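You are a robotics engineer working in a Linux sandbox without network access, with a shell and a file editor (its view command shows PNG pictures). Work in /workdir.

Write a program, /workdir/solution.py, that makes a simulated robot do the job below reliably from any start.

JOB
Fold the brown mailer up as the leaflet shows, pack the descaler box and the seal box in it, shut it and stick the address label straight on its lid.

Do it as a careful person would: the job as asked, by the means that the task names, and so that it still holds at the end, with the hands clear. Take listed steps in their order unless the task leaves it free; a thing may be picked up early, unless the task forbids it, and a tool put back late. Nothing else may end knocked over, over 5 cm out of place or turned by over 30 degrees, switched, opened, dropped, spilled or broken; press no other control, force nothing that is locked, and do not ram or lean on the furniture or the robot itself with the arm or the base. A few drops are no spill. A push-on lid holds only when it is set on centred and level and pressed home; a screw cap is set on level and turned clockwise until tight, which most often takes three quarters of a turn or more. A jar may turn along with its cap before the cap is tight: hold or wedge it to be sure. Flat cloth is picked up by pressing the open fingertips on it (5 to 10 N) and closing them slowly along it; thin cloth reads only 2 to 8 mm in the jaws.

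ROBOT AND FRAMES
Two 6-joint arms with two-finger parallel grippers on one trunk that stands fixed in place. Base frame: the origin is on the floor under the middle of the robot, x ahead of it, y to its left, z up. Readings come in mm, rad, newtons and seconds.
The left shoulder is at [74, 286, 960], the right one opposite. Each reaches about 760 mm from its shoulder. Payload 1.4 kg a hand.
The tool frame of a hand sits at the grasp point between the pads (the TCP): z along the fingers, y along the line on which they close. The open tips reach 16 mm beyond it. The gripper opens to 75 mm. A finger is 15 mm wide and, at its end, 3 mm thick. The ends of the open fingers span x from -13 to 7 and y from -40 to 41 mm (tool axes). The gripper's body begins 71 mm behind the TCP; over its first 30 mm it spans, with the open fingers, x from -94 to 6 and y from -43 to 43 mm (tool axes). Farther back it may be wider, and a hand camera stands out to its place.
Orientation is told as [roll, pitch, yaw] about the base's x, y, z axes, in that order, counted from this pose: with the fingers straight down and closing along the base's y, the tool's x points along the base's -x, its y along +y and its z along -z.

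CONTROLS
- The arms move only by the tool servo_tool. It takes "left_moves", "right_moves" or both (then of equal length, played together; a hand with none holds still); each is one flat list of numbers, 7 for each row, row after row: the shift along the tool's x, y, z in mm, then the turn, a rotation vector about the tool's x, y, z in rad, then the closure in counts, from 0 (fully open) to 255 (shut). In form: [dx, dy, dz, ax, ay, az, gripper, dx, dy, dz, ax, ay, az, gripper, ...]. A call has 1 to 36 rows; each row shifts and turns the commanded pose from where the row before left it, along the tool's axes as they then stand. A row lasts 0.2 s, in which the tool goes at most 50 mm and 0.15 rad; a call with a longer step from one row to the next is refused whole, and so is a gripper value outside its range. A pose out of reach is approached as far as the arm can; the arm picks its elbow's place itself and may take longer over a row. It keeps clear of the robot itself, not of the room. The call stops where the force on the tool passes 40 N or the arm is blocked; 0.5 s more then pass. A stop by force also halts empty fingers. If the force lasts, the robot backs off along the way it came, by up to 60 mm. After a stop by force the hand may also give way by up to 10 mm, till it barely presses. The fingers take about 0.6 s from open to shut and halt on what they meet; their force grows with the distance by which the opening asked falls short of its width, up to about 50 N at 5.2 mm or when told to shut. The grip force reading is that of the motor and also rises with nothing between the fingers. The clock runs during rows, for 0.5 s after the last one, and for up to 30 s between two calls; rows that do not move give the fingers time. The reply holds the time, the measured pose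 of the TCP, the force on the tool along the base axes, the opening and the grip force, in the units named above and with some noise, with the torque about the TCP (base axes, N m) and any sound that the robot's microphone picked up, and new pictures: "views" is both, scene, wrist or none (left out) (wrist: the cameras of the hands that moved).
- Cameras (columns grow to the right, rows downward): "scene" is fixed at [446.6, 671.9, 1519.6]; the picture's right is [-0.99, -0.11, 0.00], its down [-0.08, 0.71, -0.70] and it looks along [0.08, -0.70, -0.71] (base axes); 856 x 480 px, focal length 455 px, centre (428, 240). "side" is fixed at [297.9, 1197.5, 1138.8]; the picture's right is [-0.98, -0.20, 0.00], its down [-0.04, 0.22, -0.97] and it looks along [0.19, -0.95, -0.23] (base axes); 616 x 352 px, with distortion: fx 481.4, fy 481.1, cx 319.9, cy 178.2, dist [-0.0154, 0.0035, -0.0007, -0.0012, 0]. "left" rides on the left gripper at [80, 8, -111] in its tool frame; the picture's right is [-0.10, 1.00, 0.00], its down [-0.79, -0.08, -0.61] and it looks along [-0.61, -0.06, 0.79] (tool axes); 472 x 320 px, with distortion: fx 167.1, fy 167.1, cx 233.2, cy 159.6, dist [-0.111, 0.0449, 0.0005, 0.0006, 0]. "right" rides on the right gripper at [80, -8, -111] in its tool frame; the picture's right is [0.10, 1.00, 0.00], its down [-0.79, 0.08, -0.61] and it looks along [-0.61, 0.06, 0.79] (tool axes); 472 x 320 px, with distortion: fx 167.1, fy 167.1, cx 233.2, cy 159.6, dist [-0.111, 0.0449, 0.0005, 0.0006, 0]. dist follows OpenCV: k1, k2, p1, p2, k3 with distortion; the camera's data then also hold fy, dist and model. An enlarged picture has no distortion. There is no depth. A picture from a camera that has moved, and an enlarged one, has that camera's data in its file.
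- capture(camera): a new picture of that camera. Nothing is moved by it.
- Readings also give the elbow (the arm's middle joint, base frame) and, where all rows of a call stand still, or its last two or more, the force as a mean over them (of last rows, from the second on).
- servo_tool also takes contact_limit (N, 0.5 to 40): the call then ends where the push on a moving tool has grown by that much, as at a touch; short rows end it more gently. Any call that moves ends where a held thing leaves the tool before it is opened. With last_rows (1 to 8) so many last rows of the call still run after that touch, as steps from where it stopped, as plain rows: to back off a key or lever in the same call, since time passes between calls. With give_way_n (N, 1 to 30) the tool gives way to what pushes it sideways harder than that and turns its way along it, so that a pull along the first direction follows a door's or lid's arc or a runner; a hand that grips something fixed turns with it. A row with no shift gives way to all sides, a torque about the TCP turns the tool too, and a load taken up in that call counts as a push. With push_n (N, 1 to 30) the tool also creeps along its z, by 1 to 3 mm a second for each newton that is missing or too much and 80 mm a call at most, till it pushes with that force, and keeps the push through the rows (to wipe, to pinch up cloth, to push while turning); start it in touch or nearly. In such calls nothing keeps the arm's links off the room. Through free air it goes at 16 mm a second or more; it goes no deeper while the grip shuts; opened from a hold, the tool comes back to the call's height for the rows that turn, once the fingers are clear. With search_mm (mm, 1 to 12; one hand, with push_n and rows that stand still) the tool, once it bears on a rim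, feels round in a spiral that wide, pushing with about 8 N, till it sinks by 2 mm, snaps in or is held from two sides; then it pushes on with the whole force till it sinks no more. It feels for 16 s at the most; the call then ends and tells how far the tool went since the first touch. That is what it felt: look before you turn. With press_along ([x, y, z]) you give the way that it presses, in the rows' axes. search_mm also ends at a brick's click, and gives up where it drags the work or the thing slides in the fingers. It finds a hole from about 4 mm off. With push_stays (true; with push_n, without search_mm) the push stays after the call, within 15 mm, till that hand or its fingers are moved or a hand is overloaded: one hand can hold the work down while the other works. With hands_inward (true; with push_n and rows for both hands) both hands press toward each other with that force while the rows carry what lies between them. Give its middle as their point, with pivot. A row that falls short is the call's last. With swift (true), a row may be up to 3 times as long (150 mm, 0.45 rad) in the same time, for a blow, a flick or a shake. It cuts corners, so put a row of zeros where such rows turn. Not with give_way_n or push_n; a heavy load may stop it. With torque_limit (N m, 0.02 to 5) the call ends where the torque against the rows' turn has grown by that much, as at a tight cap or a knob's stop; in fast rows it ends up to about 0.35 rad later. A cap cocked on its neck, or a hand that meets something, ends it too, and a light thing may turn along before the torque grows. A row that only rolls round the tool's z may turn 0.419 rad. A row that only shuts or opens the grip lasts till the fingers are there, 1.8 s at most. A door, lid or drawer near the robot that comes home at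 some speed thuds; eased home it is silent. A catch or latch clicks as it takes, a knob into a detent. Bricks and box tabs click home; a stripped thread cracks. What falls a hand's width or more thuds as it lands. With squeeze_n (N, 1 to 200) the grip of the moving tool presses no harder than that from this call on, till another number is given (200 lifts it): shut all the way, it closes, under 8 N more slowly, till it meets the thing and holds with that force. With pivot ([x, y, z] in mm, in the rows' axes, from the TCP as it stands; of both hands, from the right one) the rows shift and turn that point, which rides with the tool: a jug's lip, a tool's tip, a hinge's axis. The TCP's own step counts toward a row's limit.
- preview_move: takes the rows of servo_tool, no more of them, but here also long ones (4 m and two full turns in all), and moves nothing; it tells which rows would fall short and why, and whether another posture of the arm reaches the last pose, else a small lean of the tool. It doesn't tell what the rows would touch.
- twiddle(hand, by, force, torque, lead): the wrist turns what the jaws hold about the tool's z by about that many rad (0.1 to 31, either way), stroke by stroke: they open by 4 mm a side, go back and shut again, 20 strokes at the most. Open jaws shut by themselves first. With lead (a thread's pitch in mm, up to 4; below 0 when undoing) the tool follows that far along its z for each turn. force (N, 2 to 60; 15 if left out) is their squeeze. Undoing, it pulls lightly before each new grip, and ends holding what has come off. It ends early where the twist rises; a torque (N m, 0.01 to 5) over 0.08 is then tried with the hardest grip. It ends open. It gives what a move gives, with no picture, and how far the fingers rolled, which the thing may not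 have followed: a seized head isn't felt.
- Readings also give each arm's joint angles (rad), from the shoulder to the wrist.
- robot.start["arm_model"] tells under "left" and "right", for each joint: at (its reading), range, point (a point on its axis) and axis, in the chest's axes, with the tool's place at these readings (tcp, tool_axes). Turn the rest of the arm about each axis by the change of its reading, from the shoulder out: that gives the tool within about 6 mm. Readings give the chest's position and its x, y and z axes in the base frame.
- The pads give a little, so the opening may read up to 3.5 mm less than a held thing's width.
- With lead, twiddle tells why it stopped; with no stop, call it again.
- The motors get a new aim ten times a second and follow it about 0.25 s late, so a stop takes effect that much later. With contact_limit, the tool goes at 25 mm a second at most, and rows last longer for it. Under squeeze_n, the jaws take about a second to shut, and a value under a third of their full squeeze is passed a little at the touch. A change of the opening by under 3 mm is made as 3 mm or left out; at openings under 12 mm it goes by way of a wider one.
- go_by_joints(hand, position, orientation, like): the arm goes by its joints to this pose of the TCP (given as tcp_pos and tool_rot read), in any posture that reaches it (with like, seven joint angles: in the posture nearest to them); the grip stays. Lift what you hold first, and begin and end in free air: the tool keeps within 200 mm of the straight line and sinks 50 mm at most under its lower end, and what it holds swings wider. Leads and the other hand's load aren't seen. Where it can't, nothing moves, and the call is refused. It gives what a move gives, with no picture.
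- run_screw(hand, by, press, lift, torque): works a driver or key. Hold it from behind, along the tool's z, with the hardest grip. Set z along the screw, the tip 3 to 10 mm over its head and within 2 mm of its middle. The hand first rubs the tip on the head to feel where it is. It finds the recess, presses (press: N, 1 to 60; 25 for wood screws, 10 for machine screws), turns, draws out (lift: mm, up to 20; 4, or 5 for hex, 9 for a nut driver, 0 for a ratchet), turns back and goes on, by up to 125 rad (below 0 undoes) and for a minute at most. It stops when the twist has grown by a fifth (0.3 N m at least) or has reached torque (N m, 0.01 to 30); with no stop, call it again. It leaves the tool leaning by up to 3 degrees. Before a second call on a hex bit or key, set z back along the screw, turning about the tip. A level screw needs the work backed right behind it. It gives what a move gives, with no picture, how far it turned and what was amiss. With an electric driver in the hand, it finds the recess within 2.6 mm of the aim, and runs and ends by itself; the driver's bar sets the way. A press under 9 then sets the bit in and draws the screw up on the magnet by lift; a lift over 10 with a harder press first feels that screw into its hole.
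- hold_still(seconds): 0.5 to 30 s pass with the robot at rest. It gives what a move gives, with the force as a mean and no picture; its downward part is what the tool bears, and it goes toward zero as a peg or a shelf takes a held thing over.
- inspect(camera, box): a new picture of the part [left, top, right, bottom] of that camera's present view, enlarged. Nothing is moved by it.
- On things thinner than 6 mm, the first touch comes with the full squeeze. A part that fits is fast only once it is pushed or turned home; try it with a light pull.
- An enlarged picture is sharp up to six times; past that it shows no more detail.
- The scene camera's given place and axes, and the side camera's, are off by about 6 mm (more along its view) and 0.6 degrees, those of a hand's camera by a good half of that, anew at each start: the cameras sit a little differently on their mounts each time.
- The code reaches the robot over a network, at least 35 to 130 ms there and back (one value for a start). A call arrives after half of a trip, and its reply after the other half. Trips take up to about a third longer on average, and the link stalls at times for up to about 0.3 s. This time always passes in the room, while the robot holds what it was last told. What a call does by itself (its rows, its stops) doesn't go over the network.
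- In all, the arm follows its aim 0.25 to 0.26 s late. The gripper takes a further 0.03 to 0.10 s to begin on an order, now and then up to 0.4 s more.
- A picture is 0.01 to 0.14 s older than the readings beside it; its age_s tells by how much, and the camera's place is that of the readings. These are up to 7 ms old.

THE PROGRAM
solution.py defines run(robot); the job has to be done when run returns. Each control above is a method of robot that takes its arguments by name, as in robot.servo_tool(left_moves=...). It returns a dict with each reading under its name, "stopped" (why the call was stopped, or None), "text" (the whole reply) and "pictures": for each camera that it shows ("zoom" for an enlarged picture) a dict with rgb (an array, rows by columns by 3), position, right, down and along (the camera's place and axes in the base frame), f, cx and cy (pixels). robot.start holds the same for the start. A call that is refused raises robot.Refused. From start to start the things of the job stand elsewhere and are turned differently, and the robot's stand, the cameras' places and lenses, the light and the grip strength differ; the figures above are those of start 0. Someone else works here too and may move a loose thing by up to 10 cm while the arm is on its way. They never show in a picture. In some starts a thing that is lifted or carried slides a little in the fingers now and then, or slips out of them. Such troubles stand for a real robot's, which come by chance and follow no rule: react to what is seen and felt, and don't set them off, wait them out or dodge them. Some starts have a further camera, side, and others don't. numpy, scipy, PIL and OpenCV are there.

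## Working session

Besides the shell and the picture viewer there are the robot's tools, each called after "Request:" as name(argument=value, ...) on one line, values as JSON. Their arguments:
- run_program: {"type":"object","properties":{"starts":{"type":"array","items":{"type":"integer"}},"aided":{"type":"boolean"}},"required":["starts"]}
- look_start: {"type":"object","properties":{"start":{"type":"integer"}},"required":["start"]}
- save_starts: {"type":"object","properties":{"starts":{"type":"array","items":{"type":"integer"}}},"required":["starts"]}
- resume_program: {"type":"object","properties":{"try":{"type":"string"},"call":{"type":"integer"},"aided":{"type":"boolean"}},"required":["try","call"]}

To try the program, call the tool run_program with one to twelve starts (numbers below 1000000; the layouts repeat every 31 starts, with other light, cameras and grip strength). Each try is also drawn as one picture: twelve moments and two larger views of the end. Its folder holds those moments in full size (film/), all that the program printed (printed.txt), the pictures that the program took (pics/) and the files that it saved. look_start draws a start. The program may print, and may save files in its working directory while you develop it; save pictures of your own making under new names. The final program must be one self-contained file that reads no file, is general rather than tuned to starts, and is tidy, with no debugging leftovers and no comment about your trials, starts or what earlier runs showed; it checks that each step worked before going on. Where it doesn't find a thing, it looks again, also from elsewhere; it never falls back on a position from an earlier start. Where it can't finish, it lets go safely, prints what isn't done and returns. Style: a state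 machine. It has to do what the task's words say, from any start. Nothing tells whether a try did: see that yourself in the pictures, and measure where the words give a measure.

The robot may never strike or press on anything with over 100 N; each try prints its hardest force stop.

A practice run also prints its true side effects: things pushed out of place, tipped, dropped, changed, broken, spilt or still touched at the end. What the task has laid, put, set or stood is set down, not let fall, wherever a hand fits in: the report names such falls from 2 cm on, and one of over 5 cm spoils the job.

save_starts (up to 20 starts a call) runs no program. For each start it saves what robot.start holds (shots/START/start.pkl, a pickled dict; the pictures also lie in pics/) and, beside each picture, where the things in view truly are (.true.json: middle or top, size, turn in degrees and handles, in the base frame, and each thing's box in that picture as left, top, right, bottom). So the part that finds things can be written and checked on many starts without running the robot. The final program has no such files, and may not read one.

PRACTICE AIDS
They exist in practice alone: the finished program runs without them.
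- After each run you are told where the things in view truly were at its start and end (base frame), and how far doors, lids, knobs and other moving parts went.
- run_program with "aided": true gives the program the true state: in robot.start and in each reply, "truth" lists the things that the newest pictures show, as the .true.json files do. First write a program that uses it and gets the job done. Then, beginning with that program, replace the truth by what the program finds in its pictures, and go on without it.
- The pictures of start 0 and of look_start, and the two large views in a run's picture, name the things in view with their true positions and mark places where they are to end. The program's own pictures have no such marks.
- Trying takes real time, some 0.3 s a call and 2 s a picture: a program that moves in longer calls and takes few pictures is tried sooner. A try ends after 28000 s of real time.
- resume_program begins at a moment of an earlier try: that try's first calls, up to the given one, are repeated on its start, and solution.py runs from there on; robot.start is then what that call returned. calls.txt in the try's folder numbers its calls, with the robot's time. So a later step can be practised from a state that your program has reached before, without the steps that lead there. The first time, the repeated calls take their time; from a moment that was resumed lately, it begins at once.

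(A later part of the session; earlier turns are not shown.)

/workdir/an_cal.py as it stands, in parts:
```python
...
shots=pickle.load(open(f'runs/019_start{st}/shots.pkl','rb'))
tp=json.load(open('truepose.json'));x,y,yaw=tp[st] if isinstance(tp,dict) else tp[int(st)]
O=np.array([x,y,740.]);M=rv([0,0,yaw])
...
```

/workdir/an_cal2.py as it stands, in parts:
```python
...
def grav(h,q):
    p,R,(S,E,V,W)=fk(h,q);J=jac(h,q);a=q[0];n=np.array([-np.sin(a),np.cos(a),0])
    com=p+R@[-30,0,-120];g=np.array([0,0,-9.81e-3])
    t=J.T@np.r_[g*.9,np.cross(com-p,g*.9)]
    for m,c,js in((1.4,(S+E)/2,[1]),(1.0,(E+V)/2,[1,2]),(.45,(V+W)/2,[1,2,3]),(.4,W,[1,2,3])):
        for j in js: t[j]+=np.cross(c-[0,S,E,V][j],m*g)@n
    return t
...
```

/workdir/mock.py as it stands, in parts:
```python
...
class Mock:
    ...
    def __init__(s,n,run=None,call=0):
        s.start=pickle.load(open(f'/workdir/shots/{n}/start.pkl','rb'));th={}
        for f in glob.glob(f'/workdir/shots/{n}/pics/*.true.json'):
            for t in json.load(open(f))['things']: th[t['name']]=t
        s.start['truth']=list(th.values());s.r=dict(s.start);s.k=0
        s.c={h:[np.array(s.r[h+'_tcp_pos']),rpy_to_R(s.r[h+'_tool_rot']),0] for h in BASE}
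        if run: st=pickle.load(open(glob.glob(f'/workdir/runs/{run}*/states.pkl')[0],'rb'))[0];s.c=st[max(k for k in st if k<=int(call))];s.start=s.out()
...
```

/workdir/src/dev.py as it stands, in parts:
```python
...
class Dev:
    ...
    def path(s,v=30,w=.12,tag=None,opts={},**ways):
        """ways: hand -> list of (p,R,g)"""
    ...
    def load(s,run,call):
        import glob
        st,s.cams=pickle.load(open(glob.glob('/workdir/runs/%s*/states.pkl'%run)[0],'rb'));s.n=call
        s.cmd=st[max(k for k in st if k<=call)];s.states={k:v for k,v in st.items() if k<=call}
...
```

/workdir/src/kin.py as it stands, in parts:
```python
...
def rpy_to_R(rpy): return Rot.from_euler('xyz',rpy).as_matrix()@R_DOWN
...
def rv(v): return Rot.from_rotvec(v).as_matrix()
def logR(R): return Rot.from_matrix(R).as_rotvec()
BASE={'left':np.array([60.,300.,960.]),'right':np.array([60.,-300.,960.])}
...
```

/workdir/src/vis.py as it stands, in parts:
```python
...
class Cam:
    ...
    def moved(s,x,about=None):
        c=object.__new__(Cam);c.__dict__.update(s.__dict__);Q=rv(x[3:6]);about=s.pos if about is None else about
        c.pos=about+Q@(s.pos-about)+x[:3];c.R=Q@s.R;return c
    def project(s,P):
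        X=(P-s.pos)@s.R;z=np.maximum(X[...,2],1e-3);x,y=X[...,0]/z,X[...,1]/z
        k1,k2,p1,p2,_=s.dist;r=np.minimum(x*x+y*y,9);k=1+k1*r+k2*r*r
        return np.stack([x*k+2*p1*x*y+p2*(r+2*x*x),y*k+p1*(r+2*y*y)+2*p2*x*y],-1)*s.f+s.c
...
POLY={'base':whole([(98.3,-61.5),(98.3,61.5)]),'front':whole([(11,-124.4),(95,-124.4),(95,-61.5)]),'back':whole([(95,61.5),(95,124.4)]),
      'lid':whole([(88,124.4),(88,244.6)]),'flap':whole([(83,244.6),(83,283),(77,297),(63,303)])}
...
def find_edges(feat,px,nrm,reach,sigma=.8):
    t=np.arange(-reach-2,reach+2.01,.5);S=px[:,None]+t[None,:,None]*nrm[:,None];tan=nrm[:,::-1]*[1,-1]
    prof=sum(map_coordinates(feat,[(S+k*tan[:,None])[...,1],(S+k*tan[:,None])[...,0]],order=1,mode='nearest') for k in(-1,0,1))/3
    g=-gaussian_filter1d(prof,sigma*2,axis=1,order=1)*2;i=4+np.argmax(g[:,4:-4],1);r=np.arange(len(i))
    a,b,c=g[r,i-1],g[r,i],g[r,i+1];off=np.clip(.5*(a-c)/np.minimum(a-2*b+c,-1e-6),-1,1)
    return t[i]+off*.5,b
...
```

```bash
cd /workdir && python3 - <<'EOF'
import sys;sys.path.insert(0,'/workdir/src')
from vis import *
import pickle
np.set_printoptions(precision=4,suppress=True,linewidth=200)
for h in('left','right'):
    C=[];P=[]
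    for n in range(40):
        r=pickle.load(open(f'shots/{n}/start.pkl','rb'));pc=r['pictures'][h];c=Cam(pc);p=np.array(r[h+'_tcp_pos']);R=rpy_to_R(r[h+'_tool_rot'])
        C.append(R.T@c.R);P.append(R.T@(c.pos-p))
        if n<6: print(n,P[-1],pc['f'],pc['cx'],pc['cy'],pc['dist'],pc['rgb'].shape)
    m=Rot.from_matrix(C).mean();print(h,np.mean(P,0),np.std(P,0),np.degrees((m.inv()*Rot.from_matrix(C)).as_rotvec().std(0)));print(m.as_matrix().T)
EOF
```

```text
0 [  80.0616    8.7388 -111.4017] 167.1 233.2 159.6 [-0.111   0.0449  0.0005  0.0006  0.    ] (320, 472, 3)
1 [  81.1231    7.6    -111.2706] 167.1 233.2 159.6 [-0.111   0.0449  0.0005  0.0006  0.    ] (320, 472, 3)
2 [  80.4328    7.1829 -111.465 ] 167.1 233.2 159.6 [-0.111   0.0449  0.0005  0.0006  0.    ] (320, 472, 3)
3 [  79.2358    7.7775 -111.7745] 167.1 233.2 159.6 [-0.111   0.0449  0.0005  0.0006  0.    ] (320, 472, 3)
4 [  80.9772    6.8458 -111.4357] 167.1 233.2 159.6 [-0.111   0.0449  0.0005  0.0006  0.    ] (320, 472, 3)
5 [  80.0654    7.2581 -111.6058] 167.1 233.2 159.6 [-0.111   0.0449  0.0005  0.0006  0.    ] (320, 472, 3)
left [  80.3325    7.8435 -111.6381] [0.7237 0.8596 0.1955] [0.0594 0.0536 0.0684]
[[-0.0973  0.9953  0.    ]
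 [-0.7871 -0.0769 -0.6121]
 [-0.6092 -0.0596  0.7908]]
0 [  80.979    -7.3682 -110.4584] 167.1 233.2 159.6 [-0.111   0.0449  0.0005  0.0006  0.    ] (320, 472, 3)
1 [  80.0663   -8.2287 -110.4428] 167.1 233.2 159.6 [-0.111   0.0449  0.0005  0.0006  0.    ] (320, 472, 3)
2 [  79.6754   -8.0891 -110.5847] 167.1 233.2 159.6 [-0.111   0.0449  0.0005  0.0006  0.    ] (320, 472, 3)
3 [  80.0601   -7.1262 -110.5353] 167.1 233.2 159.6 [-0.111   0.0449  0.0005  0.0006  0.    ] (320, 472, 3)
4 [  80.0821   -8.648  -110.6242] 167.1 233.2 159.6 [-0.111   0.0449  0.0005  0.0006  0.    ] (320, 472, 3)
5 [  79.7465   -7.7548 -110.6449] 167.1 233.2 159.6 [-0.111   0.0449  0.0005  0.0006  0.    ] (320, 472, 3)
right [  80.3094   -7.7867 -110.5458] [0.6413 0.5894 0.4471] [0.0633 0.0611 0.066 ]
[[ 0.0975  0.9952  0.0001]
 [-0.7872  0.0772 -0.6119]
 [-0.609   0.0596  0.7909]]
```

```bash
cd /workdir && cat > an_cal4.py <<'EOF'
from an_cal2 import *
CR={'left':np.array([[-0.0973,0.9953,0],[-0.7871,-0.0769,-0.6121],[-0.6092,-0.0596,0.7908]]).T};CR['right']=np.array([[0.0973,0.9953,0],[-0.7871,0.0769,-0.6121],[-0.6092,0.0596,0.7908]]).T
CP={'left':np.array([80.3,7.8,-111.6]),'right':np.array([80.3,-7.8,-110.5])}
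def data(st,h,src):
    shots=[s for s in pickle.load(open(f'runs/019_start{st}/shots.pkl','rb')) if s[0]==h]
    D=[d for d in pickle.load(open(f'/tmp/cal{st}.pkl','rb')) if d[0]==h];Q=[]
    for s,d in zip(shots,D):
        j=np.array(s[2][h+'_joint angles'])[[0,1,3,4,5,6]]
        qj=j*([-1,1,1,1,1,-1] if h=='left' else [1,1,1,1,-1,1])+(0 if h=='left' else np.array([0,0,0,0,np.pi,0]))
        R=d[9]@CR[h].T;qc=ik(h,d[8]-R@CP[h],R);qt=ik(h,d[1],d[2])
        Q.append({'j':qj,'c':qc,'t':qt,'m':(qj+qc+qt)/3}[src])
    return D,Q
def fit(st,h,src,use):
    D,Q=data(st,h,src);G=[grav(h,q) for q in Q];QC=[ik(h,*d[5][:2]) for d in D]
    groups={'off':np.ones(6)*.04,'cam':np.array([3,3,3,.006,.006,.006]),'sag':np.array([1e-6,.005,.005,.02,.02,1e-6]),'gain':np.ones(6)*.02,'base':np.array([10,4,4,.01,.01,1e-6]),'lash':np.ones(6)*.005}
    pr=np.concatenate([groups[u] for u in use]);Q0=np.mean(Q,0)
    def err(x):
        v={u:x[6*i:6*i+6] for i,u in enumerate(use)};z=np.zeros(6);o=[]
        for d,q,g,qc in zip(D,Q,G,QC):
            p,R,_=fk(h,q+v.get('off',z)+v.get('sag',z)*g+v.get('gain',z)*(q-Q0)+v.get('lash',z)*np.tanh((qc-q)/.003))
            b=v.get('base',z);B=rv(b[3:]);p=BASE[h]+B@(p-BASE[h])+b[:3];R=B@R
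            c=v.get('cam',z);cp=p+R@(CP[h]+c[:3]);cR=R@rv(c[3:])@CR[h]
            w=logR(cR@d[7].T);tp=cp+cR@d[7].T@(d[1]+d[3][:3]-d[6])
            o.append(np.r_[tp-d[1]-d[3][:3],w])
        return np.array(o)
    sc=np.array([.5,.5,.5,.002,.002,.002])
    s=least_squares(lambda x:np.r_[(err(x)/sc).ravel(),x/pr],np.zeros(len(pr)),x_scale=pr,loss='soft_l1',f_scale=2);e=err(s.x)
    return np.sqrt((e**2).mean(0))*[1,1,1,57.3,57.3,57.3],s.x
if __name__=='__main__':
  for use in sys.argv[2:]:
    for src in sys.argv[1]:
        L=[fit(st,h,src,use.split(',')) for st in('0','24','13') for h in('left','right')]
        print(src,use,np.mean([l[0] for l in L],0))
        if len(sys.argv[1])==1: print(np.array([l[1][18:] for l in L])*57.3)
EOF
python3 an_cal4.py jctm off,cam,base; python3 an_cal4.py c off,cam,base,sag,lash off,cam,base,sag,lash,gain
```

```text
j off,cam,base [0.92 0.78 0.69 0.18 0.2  0.19]
c off,cam,base [0.87 0.74 0.58 0.17 0.2  0.19]
t off,cam,base [0.92 0.77 0.63 0.17 0.21 0.18]
m off,cam,base [0.88 0.75 0.61 0.18 0.2  0.18]
c off,cam,base,sag,lash [0.66 0.66 0.52 0.12 0.14 0.15]
[[-0.    0.02 -0.    0.47  0.71 -0.   -0.13 -0.03 -0.02 -0.01 -0.   -0.06]
 [ 0.    0.05 -0.01  0.29  0.67  0.   -0.16 -0.05 -0.02 -0.01 -0.06 -0.14]
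 [ 0.    0.    0.05  0.71  0.92  0.   -0.15 -0.05 -0.02  0.04 -0.15 -0.07]
 [ 0.   -0.01 -0.08  0.62  1.02  0.   -0.14 -0.03  0.01 -0.   -0.07 -0.12]
 [-0.    0.03  0.03  0.57  0.54 -0.   -0.08  0.01  0.02 -0.02 -0.09 -0.01]
 [ 0.    0.03 -0.02  0.5   0.86  0.   -0.17 -0.04 -0.02  0.   -0.06 -0.04]]
c off,cam,base,sag,lash,gain [0.58 0.69 0.51 0.12 0.13 0.13]
[[ 0.    0.06  0.03  0.03  1.   -0.   -0.13 -0.03 -0.02 -0.02 -0.01 -0.11 -0.24 -0.3  -0.04 -0.52  0.25  0.01]
 [-0.    0.1   0.05 -0.15  0.79 -0.   -0.11 -0.05 -0.02 -0.01 -0.08 -0.14 -0.74 -0.2   0.17 -0.33  0.08  0.01]
 [-0.   -0.11  0.16  0.45  0.73 -0.   -0.14 -0.05 -0.02  0.05 -0.15 -0.06 -0.21  0.8  -0.02 -0.24  0.02  0.  ]
 [ 0.    0.01 -0.1   0.68  0.62  0.   -0.12 -0.03  0.01 -0.   -0.06 -0.1  -0.19 -0.1   0.02  0.08 -0.17 -0.03]
 [-0.    0.06  0.1   0.   -0.22 -0.   -0.1   0.03  0.04 -0.02 -0.07  0.06 -0.2  -0.14 -0.02 -0.72 -0.4  -0.16]
 [ 0.   -0.06  0.08  0.63  0.49  0.   -0.15 -0.03 -0.01 -0.   -0.05 -0.05 -0.29  0.7   0.3   0.28 -0.21 -0.08]]
```

```bash
cd /workdir && cat > /tmp/a.py <<'EOF'
import sys;sys.path.insert(0,'/workdir')
from an_cal4 import *
ims=[]
for st,h in(('0','left'),('24','right')):
    S=[s for s in pickle.load(open(f'runs/019_start{st}/shots.pkl','rb')) if s[0]==h and s[2][h+'_finger_gap']>70]
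    im=np.percentile([s[1]['rgb'] for s in S],75,axis=0).astype(np.uint8)[...,::-1];c=Cam(S[0][1]);c.pos=CP[h];c.R=CR[h]
    x0,y0,k=130,115,8;im=(255*(im/255.)**.6).astype(np.uint8);im=cv2.resize(im[y0:y0+110,x0:x0+220],None,fx=k,fy=k,interpolation=cv2.INTER_CUBIC)
    for s in(1,-1):
        for L in ([(7,37.5,-40),(7,37.5,16),(-7,37.5,16),(-22,37.5,-3),(-44,37.5,-23),(-64,37.5,-36)],[(7,37.5,16),(7,40.5,16),(7,45.5,0),(7,52.5,-20),(7,62.5,-50)]):
            P=(c.project(np.array(L)*[1,s,1])-[x0,y0]+.5)*k;cv2.polylines(im,[P.astype(int)],False,(0,0,255),1)
    ims.append(im)
cv2.imwrite('pics/m.png',cv2.resize(np.vstack(ims),None,fx=.7,fy=.7,interpolation=cv2.INTER_AREA))
EOF
python3 /tmp/a.py
```

```text
(no output)
```

View /workdir/pics/m.png

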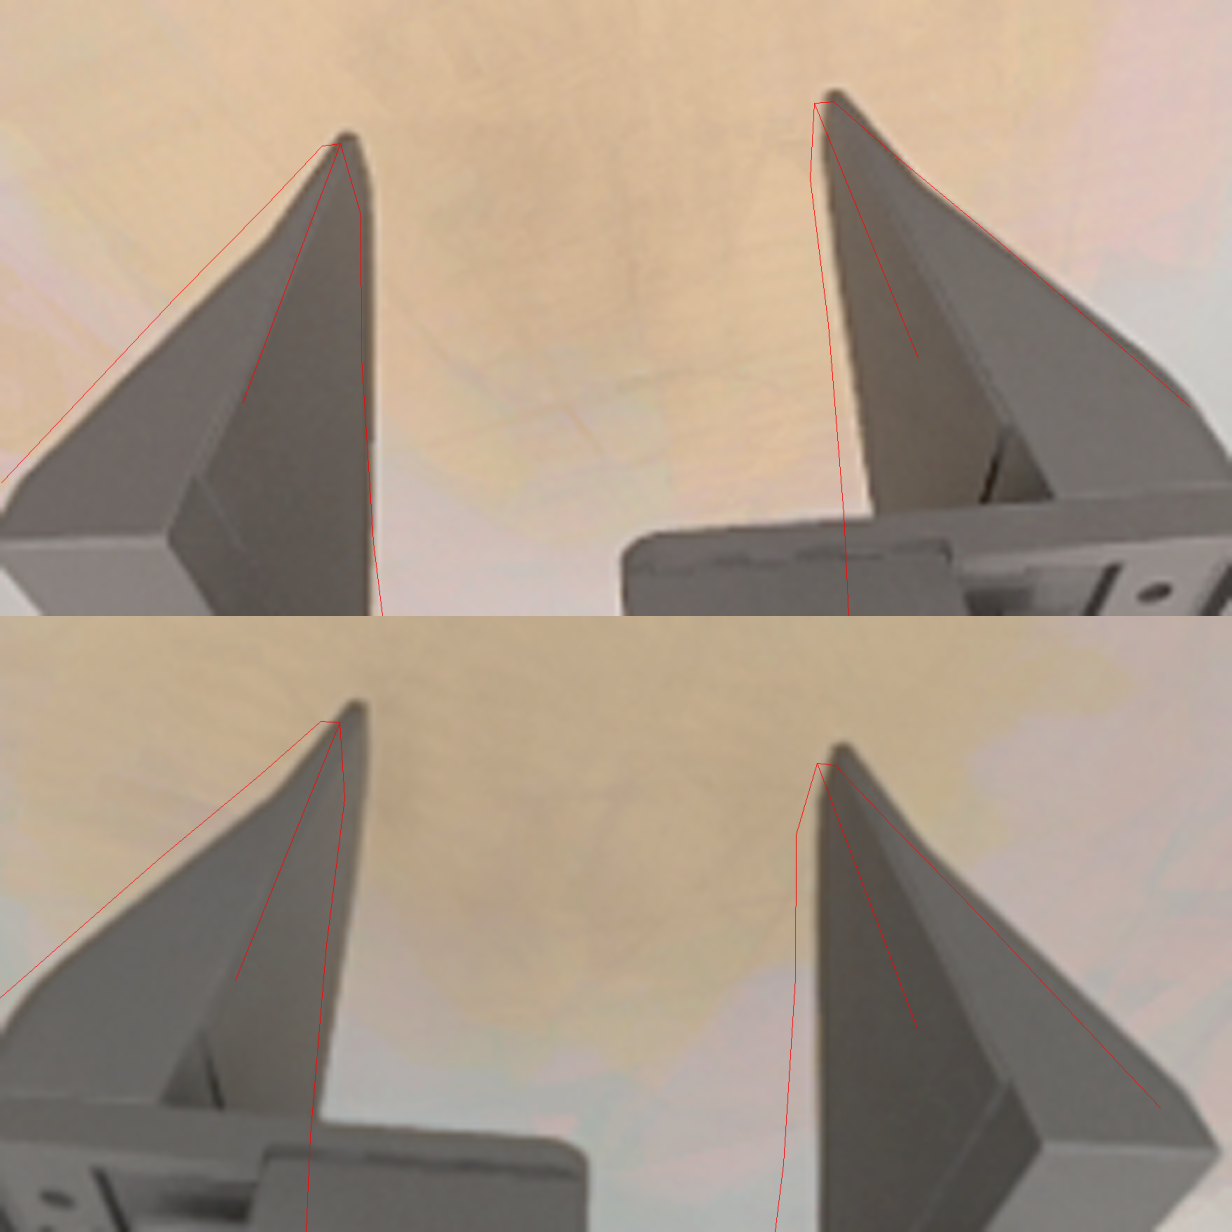

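```bash
cd /workdir && cat > an_finger.py <<'EOF'
from an_cal4 import *
IN=np.array([[7,16],[-7,16],[-22,-3],[-44,-23]]);
def model(par):
    # inner edge: (x,z) on y=37.5 ; outer edge: (y,z) on x=7
    inner=np.array([[3,37.5,16+par[0]],[-4,37.5,14+par[1]],[-13,37.5,8+par[2]],[-22,37.5,-3+par[3]],[-33,37.5,-13+par[4]],[-44,37.5,-23+par[5]]])
    outer=np.array([[7,41+par[6],13],[7,42+par[7],5],[7,44+par[8],-3],[7,48+par[9],-12],[7,53+par[10],-25],[7,58+par[11],-38]])
    return inner,outer
def pts(par):
    P=[];T=[];S=[]
    for k,L in enumerate(model(par)):
        for a,b in zip(L[:-1],L[1:]):
            for t in(.125,.375,.625,.875):
                for s in(1,-1): P.append((a+(b-a)*t)*[1,s,1]);T.append((b-a)*[1,s,1]*.02);S.append(s*(1 if k else -1))
    return np.array(P),np.array(T),np.array(S)
def measure(c,feat,par,reach):
    P,T,S=pts(par);px=c.project(P);t=c.project(P+T)-px;n=t[:,::-1]*[1,-1];n/=np.linalg.norm(n,axis=1)[:,None];n*=(np.sign(n[:,0])*S)[:,None]
    d,g=find_edges(feat,px,n,reach);return px+d[:,None]*n,n,g>.25*np.percentile(g,75)
def load():
    L=[]
    for st in('0','31','24','13'):
      for h in('left','right'):
        S=[s for s in pickle.load(open(f'runs/019_start{st}/shots.pkl','rb')) if s[0]==h and s[2][h+'_finger_gap']>70]
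        c=Cam(S[0][1]);c.pos=CP[h]*[1,1,0]+[0,0,-111.1];c.R=CR[h];L.append((c,-np.percentile([s[1]['rgb'].mean(2) for s in S],75,axis=0),st+h))
    for n in range(40):
        r=pickle.load(open(f'shots/{n}/start.pkl','rb'))
        for h in('left','right'):
            c=Cam(r['pictures'][h]);c.pos=CP[h]*[1,1,0]+[0,0,-111.1];c.R=CR[h];L.append((c,-c.img.mean(2),str(n)+h))
    return L
if __name__=='__main__':
    L=load();par=np.zeros(12);X=np.zeros((len(L),6));pr=np.array([2,2,3,.006,.006,.006])
    for it,reach in enumerate((8,6,4,3,2,2,2,2)):
        Ms=[measure(c.moved(x),f,par,reach) for (c,f,_),x in zip(L,X)];P=pts(par)[0]
        for i,((c,f,_),(tg,n,ok)) in enumerate(zip(L,Ms)):
            X[i]=least_squares(lambda x:np.r_[((c.moved(x).project(P)-tg)*n).sum(1)*ok,.3*x/pr],X[i],loss='soft_l1',f_scale=.3,x_scale=pr).x
        X0=X-np.median(X[8:],0)*0-X[8:].mean(0)
        res=lambda par:np.concatenate([((c.moved(x).project(P)-tg)*n).sum(1)*ok for P in [pts(par)[0]] for (c,f,_),x,(tg,n,ok) in zip(L,X0,Ms)])
        par=least_squares(res,par,loss='soft_l1',f_scale=.3).x
        print(X[8:].mean(0),X[8:].std(0),np.median(abs(res(par))))
    print(model(par))
    for i in range(8):
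        st,h=L[i][2].replace('left',' left').replace('right',' right').split();j=8+2*int(st)+(h=='right')
        x=fit(st,h,'c',['off','cam','base','sag','lash'])[1][6:12];x[2]+=CP[h][2]+111.1
        tip=lambda x:rv(x[3:]).T@(np.array([0,0,16])-L[i][0].pos-x[:3])+L[i][0].pos-[0,0,16]
        print(L[i][2],X[i]*[1,1,1,57,57,57],tip(X[i]),tip(X[j]),'kin',x*[1,1,1,57,57,57],tip(x))
EOF
python3 an_finger.py
```

```text
[ 2.49  0.53  4.37  0.   -0.01  0.  ] [2.76 2.12 4.23 0.02 0.02 0.01] 0.19805548884131158
[ 0.06  0.37  1.46  0.   -0.    0.  ] [2.67 2.53 4.32 0.01 0.01 0.01] 0.11119005079926748
[-0.2   0.25 -0.62  0.    0.    0.  ] [2.57 2.23 4.44 0.01 0.01 0.  ] 0.08391546916163999
[-0.1   0.25 -0.06  0.    0.    0.  ] [2.57 2.2  4.41 0.01 0.01 0.  ] 0.07982211945361077
[-0.08  0.23 -0.03  0.    0.    0.  ] [2.56 2.16 4.38 0.01 0.01 0.  ] 0.07702408534584504
[-0.07  0.22 -0.04  0.    0.    0.  ] [2.56 2.15 4.36 0.01 0.01 0.  ] 0.07685057678170454
[-0.07  0.23 -0.04  0.    0.    0.  ] [2.56 2.15 4.36 0.01 0.01 0.  ] 0.0770095310393262
[-0.07  0.22 -0.05  0.    0.    0.  ] [2.56 2.15 4.36 0.01 0.01 0.  ] 0.07686992061972417
(array([[  3.  ,  37.5 ,  14.54],
       [ -4.  ,  37.5 ,  15.09],
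       [-13.  ,  37.5 ,   7.05],
       [-22.  ,  37.5 ,  -5.21],
       [-33.  ,  37.5 , -23.24],
       [-44.  ,  37.5 , -39.62]]), array([[  7.  ,  38.78,  13.  ],
       [  7.  ,  40.48,   5.  ],
       [  7.  ,  41.93,  -3.  ],
       [  7.  ,  43.37, -12.  ],
       [  7.  ,  48.37, -25.  ],
       [  7.  ,  53.97, -38.  ]]))
0left [-1.25 -1.98 -4.25  0.01 -0.41  0.14] [2.19 2.19 4.81] [2.28 2.19 4.67] kin [-0.87 -2.36 -5.48 -0.01 -0.3   0.03] [1.56 2.39 5.89]
0right [ 0.26  0.37  2.86 -0.    0.    0.05] [-0.26 -0.31 -2.87] [-8.85  5.18 13.11] kin [ 0.72 -0.32  1.85 -0.31 -0.2  -0.03] [-0.27 -0.4  -1.52]
31left [-0.05 -0.11 -4.58 -0.1  -0.32  0.12] [0.77 0.06 5.02] [0.81 0.08 4.84] kin [ 0.78  0.19 -5.9   0.   -0.38 -0.03] [ 0.11 -0.23  6.43]
31right [-0.69  2.42  4.37  0.16  0.17 -0.27] [ 0.31 -2.46 -4.62] [-8.15  2.65 10.64] kin [-0.14  2.47  4.6  -0.06  0.25 -0.11] [-0.41 -2.75 -4.96]
24left [ 3.78  2.37 -2.   -0.16 -0.22  0.16] [-3.31 -2.48  2.3 ] [-3.28 -2.49  2.18] kin [ 4.67  1.78 -1.65 -0.16 -0.12 -0.07] [-4.38 -2.26  1.8 ]
24right [-2.33 -2.41 -4.85  0.43 -0.42 -0.03] [3.3  3.35 5.34] [3.61 3.31 4.88] kin [-1.67 -2.29 -3.47  0.38 -0.35  0.01] [2.49 3.19 3.89]
13left [-0.76  0.24  1.49 -0.28 -0.25  0.46] [ 1.25 -0.22 -1.18] [ 1.41 -0.12 -1.5 ] kin [ 0.11 -0.69  0.12 -0.43 -0.32  0.03] [ 0.6  -0.22  0.27]
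13right [-1.03 -3.93 -1.84  0.01  0.01 -0.13] [0.98 3.78 1.82] [1.33 3.75 1.21] kin [-0.03 -3.52 -1.52 -0.09  0.05  0.13] [-0.05  3.5   1.47]
```

```bash
cd /workdir
cat > an_lay.py <<'EOF'
import sys,json,glob,pickle; sys.path.insert(0,'src')
from vis import *
tp=json.load(open('truepose.json'));S=.23;ims=[]
def things(n):
    th={}
    for f in glob.glob(f'shots/{n}/pics/*.true.json'):
        for t in json.load(open(f))['things']: th[t['name']]=t
    return th
lay={}
for n in range(31):
    th=things(n)
    if n+31<40: th={**things(n+31),**th}
    x,y,yaw=tp[str(n)] if isinstance(tp,dict) else tp[n]
    im=np.full((215,310,3),255,np.uint8);f=lambda P:np.array([[(700-p[1])*S,(900-p[0])*S] for p in P]).astype(int)
    def poly(c,a,P,col): R=rv([0,0,a])[:2,:2];cv2.polylines(im,[f(np.array(P)@R.T+c[:2])],True,col,1)
    for P in POLY.values(): poly(np.array([x,y]),yaw,P,(0,100,200))
    rect=lambda a,b:[(-a/2,-b/2),(a/2,-b/2),(a/2,b/2),(-a/2,b/2)]
    L=th.get('address label') or th.get('seal box') or th.get('descaler box');a=np.radians(L['yaw']);e=np.array([-np.sin(a),np.cos(a)])
    off={'address label':0,'seal box':98.5,'descaler box':183.5}[L['name']];lab=np.array(L['centre'][:2])+e*off
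    poly(lab-e*68.5,a,rect(160,340),(0,150,0));poly(lab+e*38,a,rect(120,118),(0,0,0));poly(lab,a,rect(60,90),(150,150,150));poly(lab-e*98.5,a,rect(75,46),(0,200,200));poly(lab-e*183.5,a,rect(90,50),(255,0,0))
    lay[n]=dict(mailer=[x,y,yaw],label=[*lab,a])
    for h,b in BASE.items():
        for r in(500,650): cv2.circle(im,tuple(f([b])[0]),int(r*S),(210,210,210))
        cv2.circle(im,tuple(f([b])[0]),3,(0,0,255),-1)
    cv2.putText(im,str(n),(3,14),0,.5,(0,0,0));cv2.rectangle(im,(0,0),(309,214),(0,0,0));ims.append(im)
    if n==0: print(th.keys())
json.dump(lay,open('layouts.json','w'))
while len(ims)%6: ims.append(ims[0]*0)
cv2.imwrite('pics/m.png',np.vstack([np.hstack(ims[i:i+6]) for i in range(0,len(ims),6)]))
EOF
python3 an_lay.py
```

```text
dict_keys(['brown mailer', 'descaler box', 'brown mailer inside', 'seal box', 'address label', 'brown mailer front wall', 'brown mailer right front ear', 'brown mailer left front ear', 'brown mailer right outer wall', 'brown mailer right wall top', 'brown mailer right inner wall', 'brown mailer left outer wall', 'brown mailer back wall', 'brown mailer left wall top', 'brown mailer right back ear', 'brown mailer left inner wall'])
```

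View /workdir/pics/m.png

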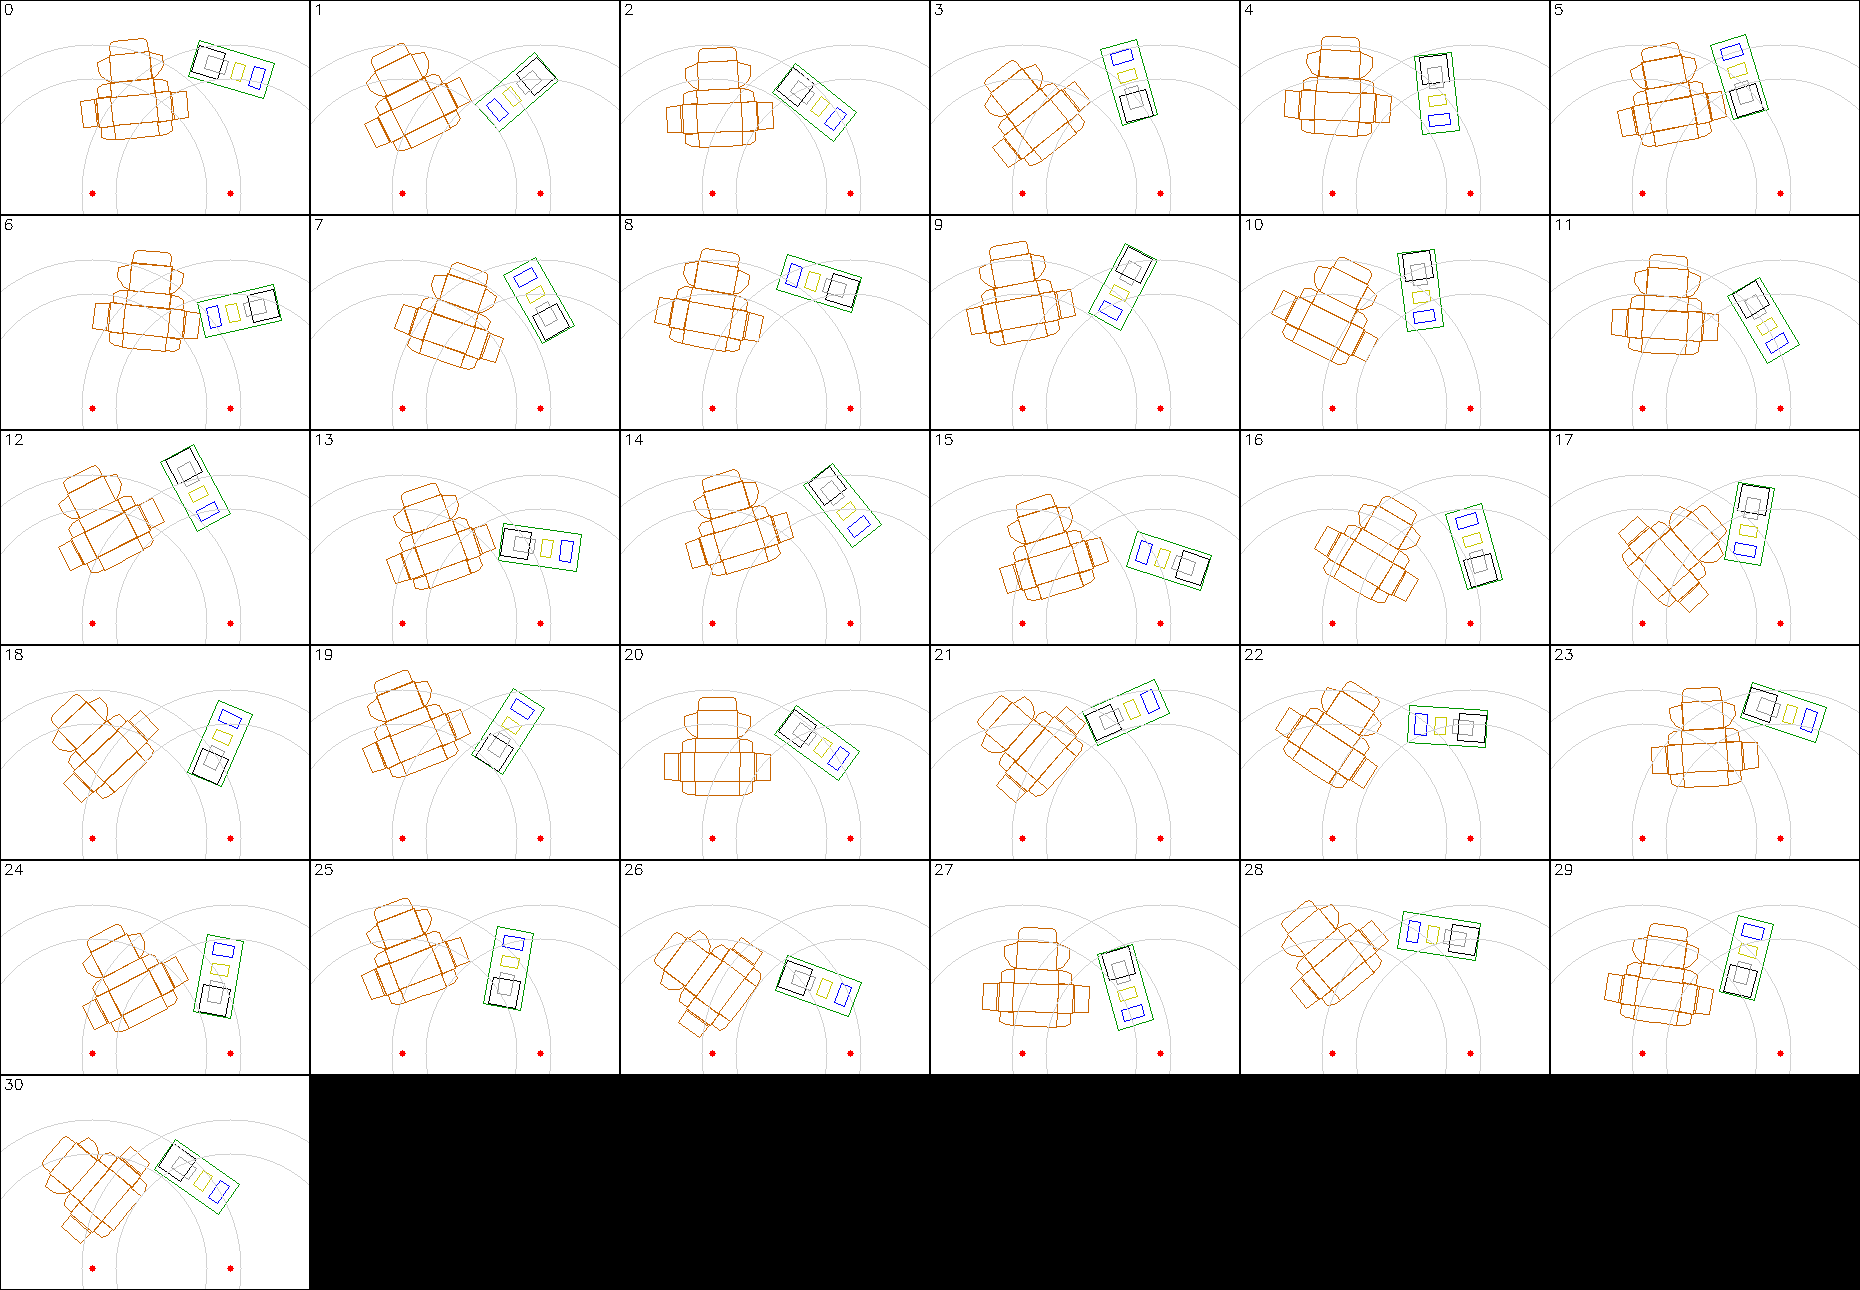

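```bash
cd /workdir && cat > /tmp/a.py <<'EOF'
import sys,json,pickle; sys.path.insert(0,'src')
from vis import *
S=.21;ims=[]
for n in range(31):
    c=Cam(pickle.load(open(f'shots/{n}/start.pkl','rb'))['pictures']['scene'])
    j,i=np.meshgrid(np.arange(310),np.arange(215));P=np.stack([1000-i/S,800-j/S,740+0*i],-1);px=c.project(P).astype('f')
    im=cv2.remap(cv2.GaussianBlur(c.img[...,::-1],(3,3),0),px[...,0],px[...,1],cv2.INTER_LINEAR)
    for x in(100,200,300): im[int((1000-x)*S),::3]=(0,0,255)
    for y in(0,300,600): im[::3,int((800-y)*S)]=(0,0,255)
    cv2.putText(im,str(n),(3,14),0,.5,(0,255,255));ims.append(im)
while len(ims)%6: ims.append(ims[0]*0)
cv2.imwrite('pics/m.png',np.vstack([np.hstack(ims[i:i+6]) for i in range(0,len(ims),6)]))
EOF
python3 /tmp/a.py
```

```text
(no output)
```

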